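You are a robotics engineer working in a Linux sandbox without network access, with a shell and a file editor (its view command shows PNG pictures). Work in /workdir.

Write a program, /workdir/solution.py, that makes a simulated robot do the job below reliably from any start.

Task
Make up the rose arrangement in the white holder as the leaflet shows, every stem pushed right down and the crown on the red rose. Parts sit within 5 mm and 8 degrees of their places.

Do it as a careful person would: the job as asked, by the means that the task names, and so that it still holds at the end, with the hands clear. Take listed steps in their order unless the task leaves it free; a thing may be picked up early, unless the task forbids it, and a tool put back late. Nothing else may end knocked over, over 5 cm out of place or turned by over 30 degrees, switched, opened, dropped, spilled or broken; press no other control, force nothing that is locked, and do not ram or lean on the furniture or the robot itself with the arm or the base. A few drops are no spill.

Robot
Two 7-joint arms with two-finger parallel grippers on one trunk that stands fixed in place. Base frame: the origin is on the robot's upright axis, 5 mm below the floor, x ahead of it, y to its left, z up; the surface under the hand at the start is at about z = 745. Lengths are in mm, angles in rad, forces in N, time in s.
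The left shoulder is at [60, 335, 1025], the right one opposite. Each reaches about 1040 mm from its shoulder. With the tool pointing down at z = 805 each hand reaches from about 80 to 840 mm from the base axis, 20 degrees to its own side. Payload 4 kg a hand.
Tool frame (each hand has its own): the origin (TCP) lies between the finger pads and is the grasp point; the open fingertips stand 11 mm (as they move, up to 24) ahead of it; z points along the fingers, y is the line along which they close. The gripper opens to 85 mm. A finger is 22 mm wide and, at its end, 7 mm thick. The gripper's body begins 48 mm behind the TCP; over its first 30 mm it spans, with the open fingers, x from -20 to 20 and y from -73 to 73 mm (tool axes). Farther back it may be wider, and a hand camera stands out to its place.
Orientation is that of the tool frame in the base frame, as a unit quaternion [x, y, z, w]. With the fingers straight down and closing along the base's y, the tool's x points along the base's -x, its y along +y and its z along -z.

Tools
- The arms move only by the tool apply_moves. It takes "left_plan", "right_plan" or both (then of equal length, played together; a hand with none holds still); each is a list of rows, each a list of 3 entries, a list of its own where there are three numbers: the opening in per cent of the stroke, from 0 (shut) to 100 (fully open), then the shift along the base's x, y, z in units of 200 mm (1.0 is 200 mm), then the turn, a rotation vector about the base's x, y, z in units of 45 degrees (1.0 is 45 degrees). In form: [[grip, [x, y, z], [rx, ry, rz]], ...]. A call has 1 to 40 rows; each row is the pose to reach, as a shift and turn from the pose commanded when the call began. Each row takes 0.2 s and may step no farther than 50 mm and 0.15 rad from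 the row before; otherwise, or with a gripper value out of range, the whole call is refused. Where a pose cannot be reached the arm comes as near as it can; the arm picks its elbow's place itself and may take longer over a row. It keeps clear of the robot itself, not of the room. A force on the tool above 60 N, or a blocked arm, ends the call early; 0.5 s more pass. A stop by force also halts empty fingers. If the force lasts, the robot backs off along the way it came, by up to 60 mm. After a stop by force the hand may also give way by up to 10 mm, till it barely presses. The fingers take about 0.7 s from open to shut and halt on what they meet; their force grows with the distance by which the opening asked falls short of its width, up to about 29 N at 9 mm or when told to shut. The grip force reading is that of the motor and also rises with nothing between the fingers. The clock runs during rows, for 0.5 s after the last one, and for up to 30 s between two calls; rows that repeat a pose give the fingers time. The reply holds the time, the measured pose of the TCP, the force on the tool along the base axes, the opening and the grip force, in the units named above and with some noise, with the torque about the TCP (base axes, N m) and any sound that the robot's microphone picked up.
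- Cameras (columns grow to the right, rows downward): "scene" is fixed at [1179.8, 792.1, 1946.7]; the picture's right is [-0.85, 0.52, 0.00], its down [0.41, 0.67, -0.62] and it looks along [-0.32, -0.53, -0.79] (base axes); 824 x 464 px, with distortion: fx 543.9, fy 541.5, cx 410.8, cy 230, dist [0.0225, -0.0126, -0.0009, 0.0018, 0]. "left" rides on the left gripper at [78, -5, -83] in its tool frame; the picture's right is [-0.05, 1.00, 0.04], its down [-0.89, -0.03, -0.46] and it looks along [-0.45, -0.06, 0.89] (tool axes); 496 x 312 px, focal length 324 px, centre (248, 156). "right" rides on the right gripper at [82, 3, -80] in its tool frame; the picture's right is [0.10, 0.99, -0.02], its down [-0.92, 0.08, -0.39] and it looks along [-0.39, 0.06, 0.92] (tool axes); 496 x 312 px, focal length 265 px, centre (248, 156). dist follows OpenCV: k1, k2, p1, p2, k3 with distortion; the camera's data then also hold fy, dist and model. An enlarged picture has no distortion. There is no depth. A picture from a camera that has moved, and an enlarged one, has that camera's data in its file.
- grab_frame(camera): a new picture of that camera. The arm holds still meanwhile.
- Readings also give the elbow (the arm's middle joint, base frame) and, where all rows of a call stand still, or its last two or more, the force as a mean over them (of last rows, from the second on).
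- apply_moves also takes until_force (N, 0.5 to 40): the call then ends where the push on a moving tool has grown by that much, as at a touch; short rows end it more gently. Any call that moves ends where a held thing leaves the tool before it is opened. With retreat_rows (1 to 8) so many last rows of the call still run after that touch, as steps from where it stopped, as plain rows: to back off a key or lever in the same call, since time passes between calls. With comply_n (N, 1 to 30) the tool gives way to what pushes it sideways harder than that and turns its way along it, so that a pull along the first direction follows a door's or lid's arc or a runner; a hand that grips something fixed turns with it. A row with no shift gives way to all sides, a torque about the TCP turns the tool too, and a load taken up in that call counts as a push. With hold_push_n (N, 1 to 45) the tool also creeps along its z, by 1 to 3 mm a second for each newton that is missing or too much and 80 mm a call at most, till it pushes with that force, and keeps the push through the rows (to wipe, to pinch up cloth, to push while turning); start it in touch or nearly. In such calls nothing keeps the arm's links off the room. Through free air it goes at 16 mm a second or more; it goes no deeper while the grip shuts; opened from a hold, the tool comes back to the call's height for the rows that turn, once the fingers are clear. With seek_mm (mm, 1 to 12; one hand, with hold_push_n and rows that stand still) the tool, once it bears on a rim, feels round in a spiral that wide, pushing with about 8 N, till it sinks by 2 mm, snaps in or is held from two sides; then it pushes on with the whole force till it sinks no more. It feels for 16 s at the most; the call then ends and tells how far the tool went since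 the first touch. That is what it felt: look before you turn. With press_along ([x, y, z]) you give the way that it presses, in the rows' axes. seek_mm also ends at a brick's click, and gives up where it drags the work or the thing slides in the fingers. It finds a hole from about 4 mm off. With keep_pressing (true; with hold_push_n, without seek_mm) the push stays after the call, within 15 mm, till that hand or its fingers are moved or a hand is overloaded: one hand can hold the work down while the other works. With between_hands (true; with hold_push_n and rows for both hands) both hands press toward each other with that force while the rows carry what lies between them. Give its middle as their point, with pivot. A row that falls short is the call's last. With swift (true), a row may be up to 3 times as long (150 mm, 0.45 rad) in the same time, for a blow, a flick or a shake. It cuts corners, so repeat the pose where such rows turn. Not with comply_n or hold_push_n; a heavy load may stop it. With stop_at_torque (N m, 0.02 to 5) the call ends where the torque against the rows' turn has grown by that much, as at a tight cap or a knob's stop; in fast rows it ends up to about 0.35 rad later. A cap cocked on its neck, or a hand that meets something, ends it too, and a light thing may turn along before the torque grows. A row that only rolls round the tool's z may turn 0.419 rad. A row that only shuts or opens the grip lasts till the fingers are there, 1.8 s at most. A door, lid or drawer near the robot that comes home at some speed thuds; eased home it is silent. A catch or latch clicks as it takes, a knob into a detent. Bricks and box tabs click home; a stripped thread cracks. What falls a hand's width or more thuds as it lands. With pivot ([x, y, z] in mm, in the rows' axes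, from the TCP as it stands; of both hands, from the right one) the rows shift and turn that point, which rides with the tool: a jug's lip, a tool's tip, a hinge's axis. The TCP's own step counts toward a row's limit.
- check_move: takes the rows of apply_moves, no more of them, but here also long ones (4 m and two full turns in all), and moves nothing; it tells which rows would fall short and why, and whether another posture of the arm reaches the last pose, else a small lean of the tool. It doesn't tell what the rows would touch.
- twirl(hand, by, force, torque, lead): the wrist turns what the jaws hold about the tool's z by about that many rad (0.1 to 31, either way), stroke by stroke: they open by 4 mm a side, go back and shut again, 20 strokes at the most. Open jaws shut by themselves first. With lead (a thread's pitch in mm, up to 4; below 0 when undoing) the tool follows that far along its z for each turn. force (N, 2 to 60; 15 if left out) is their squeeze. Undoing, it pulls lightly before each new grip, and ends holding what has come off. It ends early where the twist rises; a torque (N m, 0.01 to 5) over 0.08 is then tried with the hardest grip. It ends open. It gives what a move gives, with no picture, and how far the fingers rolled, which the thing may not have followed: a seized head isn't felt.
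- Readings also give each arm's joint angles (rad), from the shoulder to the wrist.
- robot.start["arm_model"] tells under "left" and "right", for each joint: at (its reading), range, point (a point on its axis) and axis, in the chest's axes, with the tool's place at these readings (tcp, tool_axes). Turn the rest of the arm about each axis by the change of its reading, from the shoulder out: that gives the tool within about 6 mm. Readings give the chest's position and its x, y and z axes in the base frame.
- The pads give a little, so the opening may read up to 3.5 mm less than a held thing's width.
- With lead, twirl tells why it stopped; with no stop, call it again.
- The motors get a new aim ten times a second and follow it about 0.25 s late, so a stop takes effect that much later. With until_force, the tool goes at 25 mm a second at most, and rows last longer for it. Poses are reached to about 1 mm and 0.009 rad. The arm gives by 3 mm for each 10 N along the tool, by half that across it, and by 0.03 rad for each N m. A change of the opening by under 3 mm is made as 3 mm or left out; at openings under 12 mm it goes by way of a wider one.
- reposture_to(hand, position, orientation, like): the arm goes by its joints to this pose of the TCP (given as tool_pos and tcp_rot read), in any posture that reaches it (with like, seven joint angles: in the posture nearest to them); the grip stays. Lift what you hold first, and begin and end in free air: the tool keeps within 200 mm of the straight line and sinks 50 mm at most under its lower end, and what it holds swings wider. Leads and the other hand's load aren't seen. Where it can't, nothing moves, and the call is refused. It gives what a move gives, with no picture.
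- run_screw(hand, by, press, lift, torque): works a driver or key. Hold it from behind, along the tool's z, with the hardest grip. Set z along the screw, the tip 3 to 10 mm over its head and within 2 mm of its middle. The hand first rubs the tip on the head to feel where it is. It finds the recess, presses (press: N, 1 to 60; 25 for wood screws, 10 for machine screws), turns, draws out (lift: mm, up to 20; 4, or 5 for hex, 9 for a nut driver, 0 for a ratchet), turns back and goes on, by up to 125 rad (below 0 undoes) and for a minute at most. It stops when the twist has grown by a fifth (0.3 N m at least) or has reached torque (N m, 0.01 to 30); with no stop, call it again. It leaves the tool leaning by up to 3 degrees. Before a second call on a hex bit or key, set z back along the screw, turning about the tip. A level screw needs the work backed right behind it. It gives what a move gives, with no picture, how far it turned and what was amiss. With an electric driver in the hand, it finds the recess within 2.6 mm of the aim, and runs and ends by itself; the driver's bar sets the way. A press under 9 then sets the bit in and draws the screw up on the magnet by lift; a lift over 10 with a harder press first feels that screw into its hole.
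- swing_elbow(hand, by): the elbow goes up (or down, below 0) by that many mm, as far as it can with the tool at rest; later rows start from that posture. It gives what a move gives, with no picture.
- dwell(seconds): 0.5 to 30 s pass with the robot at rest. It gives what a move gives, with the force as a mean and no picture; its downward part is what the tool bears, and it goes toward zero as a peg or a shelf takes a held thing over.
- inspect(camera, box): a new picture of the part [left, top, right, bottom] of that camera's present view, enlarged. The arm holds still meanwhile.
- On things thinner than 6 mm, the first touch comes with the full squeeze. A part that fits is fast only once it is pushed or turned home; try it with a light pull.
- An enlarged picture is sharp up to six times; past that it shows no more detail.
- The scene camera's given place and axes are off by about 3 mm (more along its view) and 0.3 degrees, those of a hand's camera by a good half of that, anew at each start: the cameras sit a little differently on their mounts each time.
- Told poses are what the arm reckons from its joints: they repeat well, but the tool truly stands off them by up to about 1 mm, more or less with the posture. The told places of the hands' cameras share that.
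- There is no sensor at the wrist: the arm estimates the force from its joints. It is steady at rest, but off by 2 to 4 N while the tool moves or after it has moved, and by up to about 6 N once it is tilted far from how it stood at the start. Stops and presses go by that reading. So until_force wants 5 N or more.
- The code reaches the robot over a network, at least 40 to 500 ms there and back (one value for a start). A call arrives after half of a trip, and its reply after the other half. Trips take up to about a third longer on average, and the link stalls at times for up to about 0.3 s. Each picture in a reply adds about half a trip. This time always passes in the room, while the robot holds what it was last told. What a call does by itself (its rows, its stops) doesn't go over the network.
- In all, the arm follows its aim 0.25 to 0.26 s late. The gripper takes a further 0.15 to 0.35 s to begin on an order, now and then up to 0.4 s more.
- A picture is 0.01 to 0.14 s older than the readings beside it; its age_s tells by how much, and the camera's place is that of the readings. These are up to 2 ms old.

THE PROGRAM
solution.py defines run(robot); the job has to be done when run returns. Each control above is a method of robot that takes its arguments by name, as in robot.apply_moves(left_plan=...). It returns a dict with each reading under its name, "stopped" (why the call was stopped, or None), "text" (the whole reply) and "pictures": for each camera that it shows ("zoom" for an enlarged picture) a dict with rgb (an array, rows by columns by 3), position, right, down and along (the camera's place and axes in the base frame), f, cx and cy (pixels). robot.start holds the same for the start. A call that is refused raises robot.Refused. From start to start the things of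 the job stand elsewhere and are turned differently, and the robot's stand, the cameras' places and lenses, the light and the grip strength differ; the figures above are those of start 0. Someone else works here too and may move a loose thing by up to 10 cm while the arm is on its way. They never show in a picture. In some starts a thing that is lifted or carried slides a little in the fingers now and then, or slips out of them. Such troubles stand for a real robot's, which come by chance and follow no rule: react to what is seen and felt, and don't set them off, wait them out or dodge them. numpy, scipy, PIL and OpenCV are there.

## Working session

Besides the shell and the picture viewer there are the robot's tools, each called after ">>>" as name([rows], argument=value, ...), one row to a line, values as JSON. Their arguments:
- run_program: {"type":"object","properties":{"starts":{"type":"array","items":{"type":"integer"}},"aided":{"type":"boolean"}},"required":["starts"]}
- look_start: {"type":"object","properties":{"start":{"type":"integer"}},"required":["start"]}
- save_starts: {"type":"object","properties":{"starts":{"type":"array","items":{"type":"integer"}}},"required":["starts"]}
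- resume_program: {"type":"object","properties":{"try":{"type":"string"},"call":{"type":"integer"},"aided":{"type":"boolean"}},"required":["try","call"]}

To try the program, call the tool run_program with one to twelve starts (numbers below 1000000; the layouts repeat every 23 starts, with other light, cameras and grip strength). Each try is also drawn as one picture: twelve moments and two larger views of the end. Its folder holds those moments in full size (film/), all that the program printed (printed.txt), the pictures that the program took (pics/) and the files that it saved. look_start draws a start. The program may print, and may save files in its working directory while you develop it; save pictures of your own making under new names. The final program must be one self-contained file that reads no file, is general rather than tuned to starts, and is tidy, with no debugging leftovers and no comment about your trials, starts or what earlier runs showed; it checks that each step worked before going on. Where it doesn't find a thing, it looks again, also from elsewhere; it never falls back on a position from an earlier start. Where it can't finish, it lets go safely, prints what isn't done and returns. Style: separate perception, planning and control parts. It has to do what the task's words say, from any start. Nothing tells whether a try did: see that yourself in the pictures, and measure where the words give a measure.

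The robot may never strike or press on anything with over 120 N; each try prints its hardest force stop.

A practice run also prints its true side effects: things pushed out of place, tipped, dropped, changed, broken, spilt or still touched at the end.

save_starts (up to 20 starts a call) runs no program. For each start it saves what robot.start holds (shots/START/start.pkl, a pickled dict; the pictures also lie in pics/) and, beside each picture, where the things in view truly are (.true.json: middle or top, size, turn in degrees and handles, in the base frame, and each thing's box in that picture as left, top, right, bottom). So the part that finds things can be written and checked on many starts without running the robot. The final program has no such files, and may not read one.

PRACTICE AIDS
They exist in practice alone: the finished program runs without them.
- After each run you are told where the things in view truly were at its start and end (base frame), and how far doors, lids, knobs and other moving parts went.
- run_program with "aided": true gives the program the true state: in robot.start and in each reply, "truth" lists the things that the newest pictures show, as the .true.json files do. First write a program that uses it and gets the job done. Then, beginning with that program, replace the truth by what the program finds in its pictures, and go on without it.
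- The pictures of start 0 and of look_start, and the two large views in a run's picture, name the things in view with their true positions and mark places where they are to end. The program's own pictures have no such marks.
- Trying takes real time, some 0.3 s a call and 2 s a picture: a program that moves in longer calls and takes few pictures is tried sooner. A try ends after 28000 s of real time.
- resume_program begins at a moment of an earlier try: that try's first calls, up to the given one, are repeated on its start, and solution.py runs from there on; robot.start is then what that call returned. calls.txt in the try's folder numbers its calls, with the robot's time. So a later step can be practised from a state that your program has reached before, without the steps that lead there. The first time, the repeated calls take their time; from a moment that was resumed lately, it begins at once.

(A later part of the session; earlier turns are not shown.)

```bash
cd /workdir && cat src/48_grasps.py
```

```text
# ---------------------------------------------------------------- Planning: grasps and transfers

APPROACH = 60.0  # how far a hand comes in along its fingers
DETOUR = 12.0  # the cost of laying a part down to take it again
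DROP = 0.6  # how far over its seat a part is let go if pressing it would rock the tall stems
STROKES = 10.3, -5.3, -1.0  # where the crown takes the red rose in turn: right over, back to the near wall, and free


class Grip:
    """A way to take a kind of part, as tool poses in the part's frame that lean by various angles about the closing line.

    The fingertips go a depth past the point, and feel their way on from there if the part may lie flat on something.
    """

    def __init__(self, point, closing, along, depth, width, play, leans, best, turns, seats=True, cost=0.0, feel=0.0):
        leans = np.radians(leans)
        axes = axes_from(along, np.cross(closing, along)) @ turn(np.outer(-leans, [0, 1, 0]))
        self.holds = Pose(point - (fingertip_reach(width) - depth) * axes[..., 2], axes)
        self.costs = cost + 1.5 * np.abs(leans - np.radians(best))
        self.width, self.opening, self.seats, self.feel = width, width + 2 * play, seats, feel
        self.release = width + min(2 * play, 6 if width > 20 else 12)
        self.spins = upright(np.zeros((1, 3)), circle(turns))


def grips(kind):
    """A positive lean tips the part's lower end towards the hand's camera. Some grips serve only to move a part."""
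    x, y = np.eye(3)[:2]
    if isinstance(kind, Frill):
        down, normal = turn(kind.slope * y) @ -UP, turn(kind.slope * y) @ x
        return [Grip(kind.radius * x + kind.middle * UP, side * normal, down, 22, 4, 12, range(-30, 31, 15), 0, 36) for side in (1, -1)]
    if isinstance(kind, Crown):
        return [Grip(0.65 * kind.length * UP, y, -UP, 8, 2 * kind.radius, play, range(-30, 31, 10), 0, 24, cost=cost)
                for play, cost in ((8, 0), (4, 1.5))]
    if isinstance(kind, Butterfly):
        return [Grip(kind.middle * UP, y, -UP, 12, kind.thickness, 9, range(-50, 51, 10), 10, 2),
                Grip((kind.length - 16) * UP, y, -UP, 12, kind.thickness, 9, [-75, -62, 62, 75], 10, 2)] + [
            Grip(height * UP, x, -UP, -6, kind.thickness, 7, [lean - 12, lean, lean + 12], lean, 2, False, cost + (lean < 0), 10)
            for height, cost in ((kind.stem - 19, 0), (kind.stem - 35, 2), (20, 6)) for lean in (72, -72)]
    head = partial(Grip, kind.middle * UP, y, -UP, 11, kind.thickness)
    square = [head(6.5, range(-65, 76, 10), 18, 36), head(3.5, range(-65, 76, 10), 18, 36, cost=1.5),
              head(5, [*range(-125, -70, 15), *range(80, 126, 15)], 90, 36, False)]
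    pinches = [Grip(height * UP, y, -UP, 6, 2 * STEM_RADIUS, play, range(75, 286, 15), 120, 36, False, cost)
               for height, play, cost in ((kind.stem - 18, 8, 1), (kind.stem - 15, 3.5, 3), (12, 3.5, 4))]
    skewed = [Grip(kind.middle * UP, skew @ y, skew @ -UP, 11, kind.thickness, 5, range(-120, 121, 15), 60, 36, False, 4)
              for skew in turn(np.outer([0.5, -0.5, 0.8, -0.8], x))]
    return square + pinches + skewed


def part_balls(kind):
    """A part as balls in its own frame."""
    if isinstance(kind, Frill):
        rings = [(kind.foot + 1, 5, 5, 40), ((kind.foot + kind.radius) / 2, kind.middle / 2, 5, 30), (kind.radius, kind.middle, 5, 40)]
    elif isinstance(kind, Crown):
        rings = [(kind.radius - 7, 5, 5, 10), (kind.radius - 5, kind.length - 5, 5, 10)]
    else:
        rings = [(0, height, STEM_RADIUS, 1) for height in np.linspace(STEM_RADIUS, kind.stem, 8)]
        if isinstance(kind, Rose):
            rings += [(kind.radius - 12, kind.middle, 12, 8), (0, kind.length - 11, 11, 1)]
        else:
            rings += [(kind.radius - 4, kind.length - 4, 4, 2), (kind.radius - 9, kind.stem + 4, 4, 2)]
    return np.array([(*(out * heading(angle) + height * UP), size) for out, height, size, count in rings for angle in circle(count)])


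class Reach:
    """The best tool poses of an arm for each hold: those in reach, with room for the hand on its way in and out."""

    def __init__(self, kinematics, tools, opening, rise, solids, floor, extra=0.0, least=1.2):
        self.tools, self.postures = tools, np.zeros(tools.p.shape[:-1] + (7,))
        self.cost = np.where(tools.z[..., 2] < -0.1, extra, np.inf)
        alive = np.isfinite(self.cost)
        if alive.any():
            options, cost = kinematics.postures(tools[alive])
            for shift in (-APPROACH * tools.z[alive], rise):
                nearby, awkward = kinematics.postures(tools[alive].shifted(shift))
                cost = np.where(np.abs(nearby - options).max(axis=-1) < 1.2, np.maximum(cost, awkward), np.inf)
            self.postures[alive] = options[np.arange(len(cost)), cost.argmin(axis=1)]
            self.cost[alive] += cost.min(axis=1)
        gaps, balls, back = np.full(self.cost.shape, 6.0), hand_balls(opening), -APPROACH * tools.z
        for shift in (0, back / 4, back / 2, back, rise / 4, rise / 2, rise):
            alive = np.isfinite(self.cost) & (gaps > least)
            gaps[alive] = np.minimum(gaps[alive], clearance(tools.shifted(shift)[alive], balls, solids, floor, 6))
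        self.cost += np.where(gaps > least, 6 * ramp(gaps, 6, -1) ** 2, np.inf)
        alive = np.isfinite(self.cost)
        if alive.any():
            self.cost[alive] += np.where(kinematics.forearm_gap(self.postures[alive], solids, floor) > 10, 0, np.inf)


def spun(parts, spins, holds):
    """Tool poses (hold, part and spin) for each hold on each of the parts in each of its like turns."""
    return joined([parts[:, None] @ spins])[None] @ holds[:, None]


def way_out(thing, scene):
    """The shift that lifts a part off its place: straight up unless something overhangs it."""
    if thing.stands:
        return 55 * UP
    ways = np.vstack([UP] + [unit(heading(circle(12)) * lean + UP) for lean in (0.4, 1, 2.5)])
    path = thing.pose.shifted(ways[:, None] * np.linspace(18, 70, 6)[:, None])
    gaps = clearance(path, part_balls(thing.kind), scene.solids(thing), -np.inf, 4).min(axis=1)
    return 60 * ways[np.argmax(gaps + 2 * ways[:, 2])]


def crown_shifts(lean, tool):
    """Where to take the crown, round the bud, to stand the rose up in its loose hole and to end near the middle.

    Tipping the rose right over drives its tip to the hole's far wall; brought back, it rests almost upright against that wall.
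    """
    way = unit(across(tool.x, UP))
    return np.outer(STROKES, way if way @ lean > 0 else -way)


@dataclass
class Pick:
    cost: float
    hand: str
    thing: Thing
    grip: Grip
    tool: Pose
    posture: np.ndarray
    rise: np.ndarray
    direct: bool


def least_costly(picks):
    return min((pick for pick in picks if np.isfinite(pick.cost)), key=lambda pick: pick.cost + 6 * pick.thing.stands, default=None)


@dataclass
class Load:
    """A part in a hand; hold is the tool's pose in the part's frame."""

    kind: object
    grip: Grip
    hold: Pose

    def balls(self):
        balls = part_balls(self.kind)
        return np.column_stack([self.hold.local(balls[:, :3]), balls[:, 3]])


@dataclass
class Put:
    tool: Pose
    posture: np.ndarray
    place: object = None
    short: float = 0.0


class Planner:
    """Chooses which hand takes which part how, and where it puts it."""

    def __init__(self, scene, kinematics):
        self.scene, self.kinematics = scene, kinematics
        self.failed = {hand: [] for hand in HANDS}

    def _distrust(self, hand, tools):
        """A cost on tool poses like those that have gone wrong."""
        return sum(1.5 * (norm(tools.p - bad.p) < 15) * ramp(dot(tools.x, bad.x) + dot(tools.z, bad.z), 1.6, 2) for bad in self.failed[hand])

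    def _seatings(self, hand, kind, grip, holds, in_block=False, least=2.0):
        """Ways to seat a part, which may be let go short of home once its stem is well in; and their (place, short)."""
        scene, spins = self.scene, grip.spins
        shorts = [DROP * (kind in (scene.butterfly, scene.crown))] + [12, 24] * bool(kind.stem)
        choices = [(place, short) for place in scene.open_places(kind) for short in shorts]
        if in_block:
            choices, spins = [(place, 0) for place in scene.block_places()], upright(np.zeros((1, 3)), circle(12))
        seats = joined([scene.seat(place).shifted(short * UP) for place, short in choices])
        choices = [choice for choice in choices for _ in spins.p]
        tools = spun(seats, spins, holds)
        extra = np.array([(short > DROP) + short / 20 for _, short in choices]) + self._distrust(hand, tools)
        return Reach(self.kinematics[hand], tools, grip.release, 80 * UP, scene.obstacles(), scene.table, extra, least), choices

    def _takings(self, hand, thing, grip, rise):
        tools = spun(thing.pose[None], grip.spins, grip.holds)
        extra = grip.costs[:, None] + self._distrust(hand, tools) + 2 * np.abs(tools.y[..., 2]) * bool(thing.kind.stem)
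        return Reach(self.kinematics[hand], tools, grip.opening, rise, self.scene.obstacles(thing), self.scene.table, extra)

    def pick(self, things, hand_costs):
        """The best grasp on one of the things that lets it be seated; failing that, one that lets it be laid down anew."""
        kind, picks = things[0].kind, []
        rises = [way_out(thing, self.scene) for thing in things]
        for grip in grips(kind):
            if any(pick.cost < grip.costs.min() + (1.5 if grip.seats else DETOUR) for pick in picks):
                break
            for hand, hand_cost in hand_costs.items():
                takings = [self._takings(hand, thing, grip, rise) for thing, rise in zip(things, rises)]
                useful = np.any([np.isfinite(taking.cost).any(axis=1) for taking in takings], axis=0)
                onward = np.full(len(useful), np.inf)
                if grip.seats and useful.any():
                    onward[useful] = self._seatings(hand, kind, grip, grip.holds[useful])[0].cost.min(axis=1)
                for thing, rise, taking in zip(things, rises, takings):
                    aside = DETOUR * (1 + thing.stands) + 3 * (1 + taking.tools.z[..., 2])
                    cost = taking.cost + np.minimum(onward[:, None], aside) + hand_cost
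                    best = np.unravel_index(cost.argmin(), cost.shape)
                    picks.append(Pick(cost[best], hand, thing, grip, taking.tools[best], taking.postures[best], rise,
                                      np.isfinite(onward[best[0]])))
        return least_costly(picks)

    def shove(self, things, hand_costs):
        """A stroke of the fingertips that pushes one of the things out of a tight spot; the pick's rise is the stroke."""
        for height in (-5, 7):
            pick = least_costly(self._shove(thing, way, run_up, height, hand, hand_costs[hand])
                                for thing, way, run_up, hand in product(things, heading(circle(24)), (16, 40, 65), HANDS))
            if pick:
                return pick

    def _shove(self, thing, way, run_up, height, hand, hand_cost):
        scene, grip = self.scene, Grip(np.zeros(3), [0, 1, 0], -UP, 0, 14, 0, [0], 0, 18)
        solids, part, fingers = scene.obstacles(thing), part_balls(thing.kind), hand_balls(grip.opening)
        strokes = np.outer(range(0, 141, 10), way)
        gaps = clearance(thing.pose.shifted(strokes), part, solids, -np.inf)
        strokes = strokes[np.minimum.accumulate(gaps) > min(0, gaps[0]) - 7]
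        slants = turn(np.vstack([np.zeros(3)] + [slant * heading(circle(18)) for slant in (0.25, 0.5, 0.75, 1)]))
        tools = spun(Pose(0 * slants[:, 0], slants), grip.spins, grip.holds)[0].shifted(
            np.r_[thing.middle[:2], max(thing.middle[2] + height, scene.table + 3.5)] - (thing.kind.radius + run_up) * way)
        extra = 2 * np.abs(tools.y @ way) + 2 * tools.z[:, 2] + run_up / 25 + self._distrust(hand, tools) if len(strokes) > 3 else np.inf
        reach = Reach(self.kinematics[hand], tools, grip.opening, 0 * UP, solids + thing.solids(), scene.table, extra + hand_cost)
        some = cheapest(reach.cost, 150) if np.isfinite(reach.cost).any() else [0]
        path = tools[some].shifted((strokes + (run_up - 10) * way)[:, None])
        clear = np.all([clearance(path.shifted(-back * path.z), fingers, solids, scene.table, 4) > 1.5 for back in (0, 25, 50)], axis=0)
        ends = thing.middle + strokes
        gain = np.minimum(scene.room(ends, thing), 90) + np.minimum(scene.over_table(ends) - 30, 0) - 0.2 * np.abs(norm(strokes) - 70)
        cost = np.where(np.logical_and.accumulate(clear) & (norm(strokes) > 25)[:, None], reach.cost[some] - gain[:, None] / 10, np.inf)
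        length, k = np.unravel_index(cost.argmin(), cost.shape)
        return Pick(cost.min(), hand, thing, grip, tools[some[k]], reach.postures[some[k]], strokes[length] + (run_up - 10) * way, False)

    def seat(self, hand, joints, load, in_block=False):
        """Where and how to seat a held part, in the arrangement or in the block."""
        if in_block and not self.scene.block_places():
            return None
        reach, choices = self._seatings(hand, load.kind, load.grip, load.hold[None], in_block, -1)
        cost = reach.cost[0] + 0.15 * norm(reach.postures[0] - joints)
        if np.isfinite(cost).any():
            best = self._best_rest(load.kind, reach.tools[0] @ load.hold.inverse(), np.arange(len(cost)), cost) if in_block else cost.argmin()
            return Put(reach.tools[0, best], reach.postures[0, best], *choices[best])

    def poke(self, hand, joints, spot):
        """How to bring the shut fingertips down to a spot."""
        grip = Grip(np.zeros(3), heading(0), -UP, 0, 0, 0, range(-30, 31, 10), 0, 1)
        tools = upright(spot[None], circle(12))[None] @ grip.holds[:, None]
        reach = Reach(self.kinematics[hand], tools, 0, 0 * UP, self.scene.obstacles(), self.scene.table, grip.costs[:, None])
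        cost = reach.cost + 0.3 * norm(reach.postures - joints) + self._distrust(hand, tools)
        best = np.unravel_index(cost.argmin(), cost.shape)
        return Put(tools[best], reach.postures[best]) if np.isfinite(cost[best]) else None

    def _rests(self, kind):
        """Poses in which a part can be left on free spots of the table, with their costs."""
        scene = self.scene
        spots = grid_around(scene.foot, 450, 45)
        room = scene.room(spots) - kind.radius
        cost = np.where(room > 25, 3 * ramp(room, 80, 25), np.inf) + np.maximum(0, 35 - scene.over_table(spots)) / 8
        chosen = cheapest(np.where(cost < 10, cost, np.inf), 24)
        rests = upright(spots[chosen], circle(12) if kind.stem else [0])
        cost = np.repeat(cost[chosen], 12 if kind.stem else 1)
        if kind.stem:
            attitudes = product([-35, -17, 0, 15, 30, 47], [0]) if isinstance(kind, Rose) else product([-17, 0, 15], [0, 90])
            raised, rolled = np.radians(list(attitudes)).T
            axes, balls = turn(np.outer(np.pi / 2 + raised, [0, 1, 0])) @ turn(np.outer(rolled, UP)), part_balls(kind)
            sunk = np.max(balls[:, 3] - axes[:, 2] @ balls[:, :3].T, axis=1)
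            rests = joined([rests[:, None] @ Pose(np.outer(sunk, UP) - kind.middle * across(axes[..., 2], UP), axes)])
            cost = (cost[:, None] + 6 * np.abs(raised)).ravel()
        return rests, np.where(clearance(rests, part_balls(kind), scene.solids(), -np.inf) > 12, cost, np.inf)

    def _best_rest(self, kind, rests, rest_of, cost):
        """Which of some ways to leave a part in one of the rests is best, counting the way from there to its seat."""
        onward = [(hand, grip, self._seatings(hand, kind, grip, grip.holds)[0].cost.min(axis=1, keepdims=True))
                  for hand in HANDS for grip in grips(kind)[:1 + isinstance(kind, Butterfly)]]
        order, best, lowest = cheapest(cost, len(cost)), None, np.inf
        for k in order[np.sort(np.unique(rest_of[order], return_index=True)[1])][:120]:
            if cost[k] + 1 > lowest:
                break
            thing = Thing(kind, rests[rest_of[k]])
            total = cost[k] + min(DETOUR, *((self._takings(hand, thing, grip, 60 * UP).cost + rest).min() for hand, grip, rest in onward))
            if total < lowest:
                best, lowest = k, total
        return best

    def lay_down(self, hand, joints, load):
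        """Where and how to put a held part on the table so that it can be taken again and seated."""
        kind, grip = load.kind, load.grip
        rests, extra = self._rests(kind)
        tools = spun(rests, grip.spins, load.hold[None])
        extra = np.repeat(extra, len(grip.spins.p)) + 3 * np.abs(tools.y[0, :, 2]) + self._distrust(hand, tools[0])
        usable = np.flatnonzero(np.isfinite(extra) & (tools.z[0, :, 2] < -0.3) & (np.abs(tools.y[0, :, 2]) < 0.45))
        if not len(usable):
            return None
        reach = Reach(self.kinematics[hand], tools[0, usable], grip.opening, 60 * UP, self.scene.obstacles(), self.scene.table - 2, extra[usable])
        cost, rest_of = reach.cost + 0.1 * norm(reach.postures - joints), usable // len(grip.spins.p)
        best = self._best_rest(kind, rests, rest_of, cost)
        return None if best is None else Put(reach.tools[best], reach.postures[best])

    def station(self, hand, start, put, load, balls, mount, eye):
        """A pose and posture close to a put, where the hand's own camera and an eye see the held part against a plain ground."""
        scene, kinematics, kind = self.scene, self.kinematics[hand], load.kind
        ring = np.vstack([np.zeros(3)] + [radius * heading(circle(18)) for radius in (90, 140, 190)])
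        home = (put.tool @ load.hold.inverse()).p
        middle = home + 40 * UP if isinstance(put.place, tuple) else scene.holder.top
        tips = np.vstack([middle + ring + height * UP for height in (50, 90, 130)])
        tools = put.tool.shifted(tips - home)
        options, cost = kinematics.postures(tools)
        cost = cost + 0.5 * norm(options - put.posture)
        postures, cost = options[np.arange(len(tips)), cost.argmin(axis=1)], cost.min(axis=1)
        cost += np.where(clearance(tools, balls, scene.obstacles(), scene.table) > 22, 0, np.inf)
        cost += 6 * ramp(scene.over_table(tips), 50, -40) + (norm(tools.p - put.tool.p) + 0.3 * norm(tools.p - start.p)) / 200
        marks = tips + np.array([0, 0.4 * kind.length])[:, None, None] * UP
        if kind.tone != LIGHT:
            alike = solids_of(thing for thing in scene.fixtures + scene.loose if kind.tone == WARM or thing is not scene.block)
            for eyes, weight in (((tools @ mount).p, 3), (eye, 1)):
                cost += weight * np.mean(~backdrop_is_free(eyes, marks, scene.holder.solids()), axis=0)
                cost += weight * np.mean(~backdrop_is_free(eyes, marks, alike), axis=0) / 3
        for k in cheapest(cost, 40):
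            cost[k] -= 1.5 * sight_is_free(eye, marks[:, k], kinematics.solids(postures[k], 5)).all()
        best = cost.argmin()
        return (tools[best], postures[best]) if np.isfinite(cost[best]) else (put.tool.shifted(130 * UP), put.posture)
```

```bash
cd /workdir && cat src/65_handling.py
```

```text
# ---------------------------------------------------------------- Control: handling a part

class Handler:
    """Takes, seats, corrects and puts aside single parts. Its arm is the one that worked last."""

    def __init__(self, lookout):
        self.lookout, self.scene, self.cameras = lookout, lookout.scene, lookout.cameras
        self.planner = Planner(self.scene, {hand: arm.kinematics for hand, arm in lookout.arms.items()})
        self.arm, self.doubted = lookout.arms[lookout.nearer(self.scene.foot)], []

    hand_costs = property(lambda self: {hand: 0.7 * (hand != self.arm.hand) for hand in HANDS})

    @contextmanager
    def _trying(self, hand, tool):
        """Marks a tool pose as one to shun if the work at it goes wrong; goes on if it was only out of reach."""
        self.arm, failed = self.lookout.arms[hand], self.planner.failed[hand]
        try:
            yield self.arm
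        except Trouble as trouble:
            failed.append(tool)
            if not isinstance(trouble, NoWay) or len(failed) % 6 == 0:
                raise

    def _close_up(self, camera, kind, pose):
        return self.cameras.close_up(camera, pose.place([(0, 0, 0), (0, 0, kind.middle)]), kind.radius + 25)

    def _confirm(self, thing):
        """Looks once more at a part and tells whether it is there. An unseen one is given up, unless it had been found anew."""
        views = []
        for camera in (self.arm.hand, "scene"):
            views.append(self._close_up(camera, thing.kind, thing.pose))
            found, clarity = find_again(thing, views)
            if clarity > 0.3 and len(thing.views + views) > 1:
                thing.pose = found.pose
                return True
        if not any(norm(thing.middle - place) < 6 for place in self.doubted):
            self.doubted.append(thing.middle)
            self.scene.forget(thing)
            raise Trouble(f"the {thing.kind.name} isn't seen where it was")
        return False

    def _reach_for(self, pick):
        """Brings the open fingers to a part; tells whether it was seen there on the way."""
        arm, thing, tool = self.arm, pick.thing, pick.tool
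        self.lookout.park(other(arm.hand))
        arm.grip(pick.grip.opening)
        self.lookout.travel(arm.hand, tool.shifted(-APPROACH * tool.z), pick.posture)
        planned, seen = thing.pose, self._confirm(thing)
        height = np.clip(planned.local(tool.point(0, 0, 10))[2], 0, thing.kind.length)
        shift = thing.pose.point(0, 0, height) - planned.point(0, 0, height)
        if norm(shift) > 5 or thing.kind is self.scene.butterfly and abs(planned.y @ thing.pose.y) < 0.97:
            raise NoWay(f"the {thing.kind.name} lies a little otherwise")
        tool = tool.shifted(across(shift, UP))
        arm.line(tool.shifted(-0.7 * APPROACH * tool.z))
        short = arm.push(tool, 4, 8)
        self.scene.forget(thing)
        if short > 4:
            arm.let_go(pick.grip.opening)
            raise Trouble(f"the fingers didn't get to the {thing.kind.name}")
        if pick.grip.feel:
            arm.push(tool.shifted(pick.grip.feel * tool.z), 0.8, 5)
        return seen

    def _grasp(self, pick):
        arm, thing, grip = self.arm, pick.thing, pick.grip
        seen = self._reach_for(pick)
        arm.grip(0)
        if not 0.3 * grip.width < arm.width < grip.width + 5:
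            arm.let_go(grip.opening)
            if not seen:
                self.scene.phantoms.append(thing)
            raise Trouble(f"the grasp on the {thing.kind.name} failed")
        arm.load = Load(thing.kind, grip, thing.pose.inverse() @ arm.pose)

    def take(self, things):
        """Takes and lifts one of the things, or else shoves one into the open. Gives the pick if the hand holds a part."""
        pick = self.planner.pick(things, self.hand_costs)
        if pick is None:
            return self._shove(things)
        with self._trying(pick.hand, pick.tool) as arm:
            self._grasp(pick)
            if pick.thing.stands:
                arm.line(Pose(arm.part.p, axes_from(UP, arm.part.x)) @ arm.load.hold, 2)
            arm.line(arm.pose.shifted(pick.rise), 8)
            return pick

    def _shove(self, things):
        pick = self.planner.shove(things, self.hand_costs)
        if pick is None:
            for thing in things:
                self.scene.forget(thing)
            raise Trouble(f"there is no way to take a {things[0].kind.name}")
        with self._trying(pick.hand, pick.tool) as arm:
            if not self._reach_for(pick):
                self.scene.phantoms.append(pick.thing)
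            arm.push(arm.pose.shifted(pick.rise), 4, 8)
            arm.line(arm.pose.shifted(-3 * unit(pick.rise)))
            arm.let_go(pick.grip.opening)
            self.lookout.survey(pick.thing.middle + pick.rise)

    def _held_views(self):
        return [self._close_up(camera, self.arm.load.kind, self.arm.part) for camera in (self.arm.hand, "scene")]

    def _find_held(self, views):
        arm = self.arm
        return find_held(views, arm.load.kind, arm.pose.shifted((fingertip_reach(arm.width) - 10) * arm.pose.z), arm.part)

    def _measure(self, put, thorough):
        """Finds how the part sits in the hand, with the other hand's camera too if two pictures leave a doubt."""
        arm, load, helper = self.arm, self.arm.load, other(self.arm.hand)
        mount = self.cameras.mounts[arm.hand]
        self.lookout.travel(arm.hand, *self.planner.station(arm.hand, arm.pose, put, load, arm.balls, mount, self.cameras.eye))
        if thorough:
            self.lookout.track_holder(helper)
        views = self._held_views()
        pose, sure = self._find_held(views)
        clearest = views[support(load.kind.match, views, pose[None]).argmax()]
        for look in range(2):
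            if sure and look >= thorough:
                break
            target = pose.point(0, 0, 0.3 * load.kind.length)
            blockers = self.scene.solids() + [solid for solid in arm.kinematics.solids(arm.joints, 5) if solid.distance(target) > 10]
            if self.lookout.aim(helper, target, *side_views(target, clearest.pose.p, blockers, self.scene.solids())):
                clearest = self._close_up(helper, load.kind, arm.part)
                views.append(clearest)
                pose, sure = self._find_held(views)
        self.lookout.park(helper)
        load.hold = pose.inverse() @ arm.pose

    def _slide(self):
        """Finds how far the held part has slid since it was measured."""
        arm = self.arm
        pose, sure = self._find_held(self._held_views())
        slide = sure * (pose.p - arm.part.p)
        arm.load.hold = arm.part.shifted(slide).inverse() @ arm.pose
        return slide

    def seat(self, in_block=False):
        """Puts the held part into a place of the arrangement, or into the block; tells whether it could."""
        def plan():
            return self.planner.seat(self.arm.hand, self.arm.joints, self.arm.load, in_block)

        for attempt in range(4):
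            put = plan()
            if put is None:
                break
            with self._trying(self.arm.hand, put.tool):
                if put.place == "crown":
                    self.lookout.examine(self.arm.hand, self.scene.red, Holder.CENTRE[0])
                self._measure(put, attempt > 0)
                put = plan()
                if put and self._insert(put, attempt > 0):
                    return True
        return False

    def _insert(self, put, holder_is_sure):
        """Lowers the part into its place and lets go; tells whether it went in."""
        arm, scene, place = self.arm, self.scene, put.place
        mouth, tool_in_seat = scene.mouth(place), scene.seat(place).inverse() @ put.tool.shifted(-put.short * UP)
        hover = put.tool.shifted(mouth + (18 - put.short) * UP)
        self.lookout.travel(arm.hand, hover, put.posture)
        misses, slack, short = [0 * UP], 0.65 * mouth[2], put.short or -2.5
        if isinstance(place, tuple):
            misses += list(2.3 * heading(circle(6)))
        elif not scene.track_holder([self.cameras.whole(arm.hand), self.cameras.close_up("scene", scene.holder.top, 150)]):
            misses *= holder_is_sure
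        home = scene.seat(place) @ tool_in_seat
        if norm(across(home.p + mouth - hover.p, UP)) > 6:
            return False
        if place == "crown":
            home, slack, short = home.shifted(-self._slide()), 4.5, 3
        for miss in misses:
            for height in (8, 6):
                arm.line(home.shifted(mouth + miss + height * UP), 5)
            arm.push(home.shifted(across(mouth, UP) + miss + short * UP), 2, 7)
            if arm.pose.p[2] - home.p[2] < slack:
                self._release(place, home)
                return True
            arm.line(arm.pose.shifted(10 * UP), 5)
        return False

    def _release(self, place, home):
        """Lets go of a part that is in its place."""
        arm, load = self.arm, self.arm.load
        if place == "crown":
            for shift in crown_shifts(self.scene.mouth(place), home):
                arm.line(home.shifted(shift + 3 * UP), 0.8)
            arm.push(home.shifted(shift + DROP * UP), 0.7, 7)
        self.scene.book(Thing(load.kind, home @ load.hold.inverse()), place)
        arm.let_go(load.grip.release)

    def press(self, place):
        """Pushes a stem right down with the shut fingertips."""
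        thing = self.scene.seated[place]
        spot, stroke = thing.pose.point(0, 0, thing.kind.length + 8), self.scene.offset(place, 0)[2] + 11
        for hand in (self.arm.hand, other(self.arm.hand)):
            put = self.planner.poke(hand, self.lookout.arms[hand].joints, spot)
            if put:
                self.scene.forget(thing)
                with self._trying(hand, put.tool) as arm:
                    self.lookout.park(other(hand))
                    arm.grip(0)
                    over = put.tool.shifted(-0.6 * APPROACH * put.tool.z)
                    self.lookout.travel(hand, over, put.posture)
                    if arm.push(put.tool, 4, 8) < 3:
                        arm.push(put.tool.shifted(-stroke * UP), 0.7, 10)
                    arm.line(put.tool, 4)
                    arm.line(over, 4)
                    return

    def put_aside(self):
        """Frees the hand: stands a butterfly in the block, or lays a part on the table."""
        load = self.arm.load
        if load.kind is self.scene.butterfly and self.seat(in_block=True):
            return
        for _ in range(4):
            put = self.planner.lay_down(self.arm.hand, self.arm.joints, load)
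            if put:
                with self._trying(self.arm.hand, put.tool) as arm:
                    self.lookout.travel(arm.hand, put.tool.shifted(25 * UP), put.posture)
                    arm.push(put.tool.shifted(-3 * UP), 2, 6)
                    arm.let_go(load.grip.opening)
                    return
        raise Trouble(f"there is no place to lay the {load.kind.name} down")

    def set_down(self):
        """Lowers the held part, as it is, on to the nearest free spot of the table."""
        arm, scene, load = self.arm, self.scene, self.arm.load
        spots = grid_around(scene.foot, scene.EXTENT, 30)
        shifts = spots - arm.part.point(0, 0, load.kind.length / 2)
        merit = np.minimum(scene.room(spots), 150) + np.minimum(scene.over_table(spots), 60) - 0.1 * norm(shifts)
        gap = clearance(arm.pose, arm.balls, [], scene.table, np.inf)
        low = arm.pose.shifted(across(shifts[merit.argmax()], UP) - gap * UP)
        self.lookout.travel(arm.hand, low.shifted(40 * UP), arm.joints)
        arm.push(low, 2, 6)
        arm.let_go(load.grip.opening)
```

```bash
cd /workdir && cat src/64_lookout.py src/20_scene.py
```

```text
# ---------------------------------------------------------------- Control: getting about and looking

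class Lookout:
    """Takes the hands from place to place, and keeps the scene up to date with their cameras."""

    def __init__(self, robot):
        readings = dict(robot.start)
        self.arms = {hand: Arm(robot, hand, readings) for hand in HANDS}
        self.cameras = Cameras(robot, self.arms)
        self.scene, self.parked, self.visited = None, set(), np.zeros((0, 3))

    def _room(self, hand):
        """What an arm has to keep clear of. It stays high till the leaflet, the tallest thing, has been found."""
        beside = self.arms[other(hand)]
        solids = beside.kinematics.solids(beside.joints, 25)
        if self.scene and self.scene.leaflet:
            return solids + self.scene.obstacles(), self.scene.table + (50 if self.scene.surveyed else 140)
        return solids, USUAL_TABLE + 305

    def travel(self, hand, goal, posture):
        self.parked.discard(hand)
        self.arms[hand].travel(goal, posture, *self._room(hand))

    def _travel_to_any(self, hand, goals):
        for goal, posture in goals:
            with suppress(NoWay):
                self.travel(hand, goal, posture)
                return True
        return False

    def park(self, hand):
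        work = self.scene.ground if self.scene else np.array([[600, 0, USUAL_TABLE]])
        if hand not in self.parked and self._travel_to_any(hand, resting_poses(self.arms[hand].kinematics, work, self.cameras.eye)):
            self.parked.add(hand)

    def aim(self, hand, target, eyes, cost, roll=0.0):
        """Points a hand's camera at the target from the cheapest eye that it can get to; tells whether it could."""
        arm, mount = self.arms[hand], self.cameras.mounts[hand]
        if arm.opening > 20:
            arm.grip(14)
        arrived = self._travel_to_any(hand, viewpoints(arm.kinematics, arm.joints, mount, arm.balls, target, eyes, cost, *self._room(hand), roll))
        self.visited = np.vstack([self.visited[-20:], (arm.pose @ mount).p])
        return arrived

    def _staleness(self, eyes):
        """A cost on camera places near those of the latest looks."""
        return 0.5 * ramp(norm(eyes[:, None] - self.visited), 150, 0).sum(axis=1)

    def nearer(self, point):
        """The hand that gets to a point more easily."""
        return min(HANDS, key=lambda hand: norm(point - self.arms[hand].kinematics.shoulder) + 150 * (hand in self.parked))

    def find_holder(self):
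        """Finds the holder, learns the cameras' errors on it, and takes stock of the table."""
        views = list(self.cameras.first.values())
        for angle in (0, 0.5, -0.5, 1, -1):
            for top in find_foam(views)[:2]:
                self.scene = Scene(Holder(top))
                overviews = self._calibrate()
                if overviews:
                    return self.survey(views=overviews)
            self.scene, target = None, 650 * heading(angle) + USUAL_TABLE * UP
            hand, eyes = self.nearer(target), eyes_around(target, [560], [60, 75])
            self.park(other(hand))
            self.aim(hand, target, eyes, norm(eyes) / 100)
            views = [self.cameras.whole(hand), self.cameras.whole("scene")]
        raise Trouble("the holder wasn't found")

    def _calibrate(self):
        """Looks at the foam's holes with all cameras. Gives the wide pictures, or nothing if the pictures disagree."""
        scene, holder, sightings, overviews = self.scene, self.scene.holder, [], []

        def sight(camera, margin):
            sighting = Sighting(self.cameras.close_up(camera, holder.top, margin), holder, 45, 0.1 if sightings else np.pi / 3)
            if len(sighting.numbers) >= 6:
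                sightings.append(sighting)
                holder.top, holder.yaw = sighting.top, sighting.yaw

        def hover(hand, offset, roll):
            eyes = eyes_around(holder.top, norm(offset) * np.array([1, 1.15, 1.3]), [45, 55, 65, 75, 85])
            return self.aim(hand, holder.top, eyes, norm(eyes - holder.top - offset) / 100, roll)

        first = other(self.nearer(holder.top))
        for hand in (first, other(first)):
            self.park(other(hand))
            side = bearing(self.arms[hand].kinematics.shoulder - holder.top)
            for sign in (-1, 1):
                if hover(hand, 130 * heading(side + sign) + 370 * UP, 1.2 * sign):
                    overviews.append(self.cameras.whole(hand))
                    sight(hand, 100)
            if sightings and not scene.leaflet:
                calibrate(holder, sightings, self.cameras.mountings)
                scene.find_fixtures(overviews + list(self.cameras.first.values()))
            for sign in (1, -1):
                if scene.leaflet and hover(hand, 20 * heading(side) + 190 * UP, 1.2 * sign):
                    sight(hand, 78)
        self.park(other(first))
        sight("scene", 100)
        if len(sightings) < 3:
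            return []
        calibrate(holder, sightings, self.cameras.mountings)
        scene.size_up()
        return overviews if all(norm(sighting.errors(holder).mean(axis=0)) < 2 for sighting in sightings) else []

    def survey(self, focus=None, views=(), rounds=3):
        """Looks over the table, most of all round the focus, till all parts are found or the rounds are over."""
        scene, aimed = self.scene, []
        for hand in HANDS:
            self.park(hand)
        views = [*views, self.cameras.close_up("scene", scene.holder.top, 480)]
        for round_number in range(rounds):
            while len(aimed) < 3 * (round_number + 1) or len(views) < 7 > len(aimed):
                target, eyes, cost = next_view(scene, views, aimed, focus)
                aimed.append(target)
                hand = self.nearer(target)
                self.park(other(hand))
                if self.aim(hand, target, eyes, cost + self._staleness(eyes)):
                    views.append(self.cameras.whole(hand))
            if scene.take_stock(views):
                return

    def _view_holder(self, hand, elevation, focus, fresh):
        """Pictures of the holder by a hand's camera, which is aimed near the focus, and by the scene camera."""
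        top, beside = self.scene.holder.top + 30 * UP, self.arms[other(hand)]
        target = top if focus is None else (top + 2 * focus) / 3
        eyes = eyes_around(target, [270, 340, 420], [50, 62, 75, 85])
        ways = unit(eyes - target)
        cost = np.abs(np.degrees(np.arcsin(ways[:, 2])) - elevation) / 15 + norm(eyes - target) / 150 + 2 * ways @ unit(self.cameras.eye - top)
        hidden = ~sight_is_free(eyes[:, None], self.scene.holder.holes, beside.kinematics.solids(beside.joints, 5))
        aimed = self.aim(hand, target, eyes, cost + 4 * hidden.mean(axis=1) + fresh * self._staleness(eyes))
        return [self.cameras.close_up(camera, top, 135) for camera in [hand] * aimed + ["scene"]]

    def track_holder(self, hand, focus=None, fresh=False):
        """Makes sure where the holder stands; gives the pictures that show it, the scene camera's last."""
        for elevation in (60 if fresh else 75, 85, 55):
            views = self._view_holder(hand, elevation, focus, fresh)
            if self.scene.track_holder(views):
                return views
            self.scene.track_holder([self.cameras.whole(hand), self.cameras.close_up("scene", self.scene.holder.top, 240)])
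            focus, fresh = None, True
        raise Trouble("the holder isn't where it was")

    def examine(self, hand, kind, place, looks=3):
        """Looks at a place of the arrangement, from new sides if something seems amiss; tells whether it holds such a part."""
        self.park(other(hand))
        views, seen = [], False
        for look in range(looks):
            views = views[:-1] + self.track_holder(hand, self.scene.seat(place).point(0, 0, kind.middle), look > 0)
            seen = self.scene.check_place(views, kind, place) or seen
            if seen and self.scene.flaw(place) in (None, "leaning")[:look + 1]:
                break
        return seen

    def review(self, hand, places):
        """Looks at parts that later work may have rocked, and notes those that need a closer look."""
        self.park(other(hand))
        scene, views = self.scene, self.track_holder(hand)
        for place in places:
            if not scene.check_place(views, scene.seated[place].kind, place) or scene.flaw(place):
                scene.forget(scene.seated[place])


# ---------------------------------------------------------------- Perception: what is where

class Scene:
    """All that is known of the things on the table, and which places of the arrangement are filled.

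    A place is "frill", "crown", the number of a hole in the foam, or the coordinates of a hole in the block.
    """

    EXTENT = 520
    ROBOT_PLACE = [(x, y, 0) for x, reach in ((-200, 760), (150, 760), (420, 560)) for y in (-reach, reach)]

    def __init__(self, holder):
        self.holder, self.leaflet, self.block = holder, None, None
        self.loose, self.seated, self.unchecked, self.phantoms, self.surveyed = [], {}, [], [], False
        self.ground = holder.top + 70 * heading(circle(8))
        self.size_up()

    def size_up(self):
        """The kinds of part at the holder's scale, and the leaflet's steps with the places that each fills."""
        scale = self.holder.scale
        self.frill, self.cream, self.red = Frill(scale), Rose("cream", scale), Rose("red", scale)
        self.butterfly, self.crown = Butterfly(scale), Crown(scale)
        self.steps = {self.frill: ["frill"], self.cream: Holder.RING, self.red: Holder.CENTRE,
                      self.butterfly: Holder.OUTER, self.crown: ["crown"]}

    table = property(lambda self: self.holder.table)
    foot = property(lambda self: np.r_[self.holder.top[:2], self.table])
    fixtures = property(lambda self: [thing for thing in (self.leaflet, self.block) if thing] + list(self.seated.values()))

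    def solids(self, without=None):
        return self.holder.solids() + solids_of(thing for thing in self.fixtures + self.loose if thing is not without)

    def obstacles(self, without=None):
        """The solids, and the unknown room beyond the robot's place and the things."""
        return self.solids(without) + [Fence(np.vstack([self.ground, self.ROBOT_PLACE]), 150)]

    def open_places(self, kind):
        return [place for place in self.steps[kind] if place not in self.seated]

    def block_places(self):
        """The holes of the block that have room round them."""
        holes = [tuple(bottom) for bottom in self.block.kind.bottoms] if self.block else []
        column = np.outer([35, 70, 115], UP)
        return [hole for hole in holes if distance_to(self.solids(self.block), self.seat(hole).p + column).min() > 35]

    def next_kind(self):
        return next((kind for kind in self.steps if self.open_places(kind)), None)

    def spares(self, kind):
        return [thing for thing in self.loose if thing.kind is kind]

    def lacking(self, kind):
        return len(self.open_places(kind)) - len(self.spares(kind))

    def book(self, thing, place):
        """Notes that a part has been put into a place."""
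        thing.stands = True
        if isinstance(place, tuple):
            self.loose.append(thing)
        else:
            self.seated[place] = thing
            self.forget(thing)

    def forget(self, thing):
        """Notes that a part may have moved: a loose one has to be found anew, a seated one checked."""
        self.loose = [known for known in self.loose if known is not thing]
        self.unchecked = [place for place, known in self.seated.items() if known is thing or place in self.unchecked]

    def unseat(self, place):
        thing = self.seated.pop(place)
        self.forget(thing)
        return thing

    def shortfalls(self):
        """What is missing from the arrangement or doesn't sit as it should, in words."""
        words = [f"{len(self.open_places(kind))} x {kind.name} not placed" for kind in self.steps if self.open_places(kind)]
        return words + [f"a {thing.kind.name} isn't seen to sit true" for place, thing in self.seated.items()
                        if place in self.unchecked or norm(self.offset(place, thing.kind.length / 2)) > 5 or self.turned(place) > 8]

    def seat(self, place):
        """The pose that a part has when it is home in that place."""
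        holder = self.holder
        if place == "frill":
            return Pose(self.foot + holder.DISH * holder.scale * UP, np.eye(3))
        if place == "crown":
            return self.seat(Holder.CENTRE[0]).shifted((self.red.length - self.red.bud) * UP)
        if isinstance(place, tuple):
            return Pose(self.block.pose.point(*place), np.eye(3))
        return Pose(holder.holes[place] - holder.DEPTH * holder.scale * UP, turn((holder.ANGLES[place] + holder.yaw + np.pi / 2) * UP))

    def mouth(self, place):
        """Where a part first meets its place, as a shift from its seat. The crown meets a rose that may lean."""
        if place == "crown":
            return self.seated[Holder.CENTRE[0]].pose.point(0, 0, self.red.length) - self.seat(place).p
        depth = Block.DEPTH if isinstance(place, tuple) else Holder.HEIGHT - Holder.DISH if place == "frill" else Holder.DEPTH
        return depth * self.holder.scale * UP

    def offset(self, place, height):
        """How far a point on the axis of a seated part is from where it belongs."""
        return self.seated[place].pose.point(0, 0, height) - self.seat(place).point(0, 0, height)

    def turned(self, place):
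        """By how many degrees a seated part is turned wrong."""
        pose = self.seated[place].pose
        twist = wrap(bearing(pose.x) - bearing(self.seat(place).x), np.pi) * (place in Holder.OUTER)
        return np.degrees(np.hypot(twist, angle_between(pose.z, UP)))

    def flaw(self, place):
        """What should be put right about a seated part, if anything. The tall parts may lean too far in their loose holes."""
        kind = self.seated[place].kind
        off = self.offset(place, kind.middle)
        flaws = {"high": off[2] > 4, "leaning": norm(off[:2]) > {self.butterfly: 6.2, self.crown: 4.2}.get(kind, np.inf),
                 "turned": self.turned(place) > 7}
        return next((flaw for flaw in flaws if flaws[flaw]), None)

    def room(self, spots, without=None):
        """How far it is from the air over spots of the table to the nearest solid."""
        return np.min([distance_to(self.solids(without), across(spots, UP) + (self.table + height) * UP) for height in (20, 70, 120)], axis=0)

    def over_table(self, points):
        """How far points are inside the part of the table on which things have been seen to stand."""
        return Fence(self.ground, 0).distance(points)

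    def find_fixtures(self, views):
        """Finds the leaflet and the block. One that is known counts as moved only if two pictures say so."""
        def latest(old, new):
            moved = old and new and np.sum(np.diff(support(old.kind.match, views, joined([old.pose, new.pose]))) > 0.15) > 1
            return new if moved or not old else old

        self.leaflet = latest(self.leaflet, find_leaflet(views, Leaflet(self.table), self.foot))
        block = latest(self.block, find_block(views, Block(self.holder.scale), self.foot, self.EXTENT))
        if block is not self.block:
            self.block, self.loose = block, [thing for thing in self.loose if not thing.stands]
            self.ground = np.vstack([self.ground, block.pose.place(heading(circle(8)) * block.kind.half)])
        if self.leaflet:
            self.ground = np.vstack([self.ground, self.leaflet.pose.p])

    def take_stock(self, views):
        """Finds all that isn't seated, keeping in mind what these pictures miss; tells whether nothing is lacking."""
        foot, roses = self.foot, [self.cream, self.red]
        self.find_fixtures(views)
        earlier, self.loose = self.loose, []
        self.admit(find_standing(views, self.block, roses, self.butterfly) if self.block else [])
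        if self.lacking(self.frill):
            self.admit([find_frill(views, self.frill, foot, self.EXTENT)])
        views = [view.copy() for view in views]
        if self.leaflet:
            self.leaflet.kind.blank(views, self.leaflet.pose)
        self.admit([thing for thing in earlier if thing.stands])
        if self.lacking(self.crown):
            self.admit([find_crown(views, self.crown, foot, self.EXTENT, self.solids() + solids_of(self.phantoms))])
        for kinds in (roses, [self.butterfly]):
            count = sum(self.lacking(kind) for kind in kinds)
            if count:
                self.admit(find_loose(views, kinds, count + 1, foot, self.EXTENT + 150, self.solids()))
        self.admit(earlier)
        self.ground, self.surveyed = thinned(np.vstack([self.ground] + [thing.middle for thing in self.loose]), 10), True
        return self.leaflet and self.block and not any(self.lacking(kind) for kind in self.steps)

    def admit(self, things):
        """Adds parts that aren't known yet, keeping the clearest where there are more than the set has left."""
        known = self.loose + self.phantoms
        new = [thing for thing in things if thing and not any(thing.is_like(rival) for rival in known)]
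        ranked, self.loose = sorted(self.loose + new, key=lambda thing: -thing.clarity), []
        for thing in ranked:
            if self.lacking(thing.kind) > 0:
                self.loose.append(thing)

    def track_holder(self, views):
        """Follows the holder, which may have been nudged or moved; tells whether its place is sure."""
        holder, frill = self.holder, self.seated.get("frill")
        before, trial = Pose(holder.top, turn(holder.yaw * UP)), copy.copy(holder)
        empty = [number for number in range(len(holder.holes)) if number not in self.seated]

        def sighted(reach, swing, least):
            every = [Sighting(view, trial, reach, swing, empty) for view in views if empty]
            return sorted((sighting for sighting in every if len(sighting.numbers) >= least), key=lambda sighting: -len(sighting.numbers))

        rim, sightings = None, sighted(7, 0.12, 5) or sighted(130, np.pi / 3, 7 if frill else 6)
        if frill and not sightings:
            rim = fit(self.frill, views, frill.pose, [2, 2, 0], 0)
            rim = rim if rim.clarity > 0.4 else find_frill(views, self.frill, frill.pose.p, 150)
            if rim is None:
                return False
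            moved = norm(rim.pose.p - frill.pose.p) > 5
            trial.top = holder.top + rim.pose.p - frill.pose.p
            sightings = sighted(7, np.pi if moved else 0.12, min(len(empty), 2 + moved))
            if moved and empty and not sightings:
                return False
            holder.top = trial.top
        if sightings:
            follow_holder(holder, sightings)
        motion = Pose(holder.top, turn(holder.yaw * UP)) @ before.inverse()
        for thing in self.seated.values():
            thing.pose = rim.pose if rim and thing is frill else motion @ thing.pose
        return bool(frill or sightings)

    def check_place(self, views, kind, place):
        """Books a part as seated, and how it sits, if two pictures show it in its place; tells whether they do."""
        seat = self.seat(place)
        if kind.stem:
            thing = fit_standing(views, kind, seat, loosely=True)
        else:
            thing = fit(kind, views, upright(grid_around(seat.p, 8, 2)), 1.5, 0.03, penalty=lambda poses: angle_between(poses.z, UP) ** 2)
        if kind is self.crown:
            thing = fit_pearls(views, kind, thing.pose)
        thing.stands = thing.second > (0.4 if isinstance(kind, Rose) else 0.2) and thing.best > 0.45
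        if thing.stands:
            self.seated[place], self.unchecked = thing, [due for due in self.unchecked if due != place]
        return thing.stands
```

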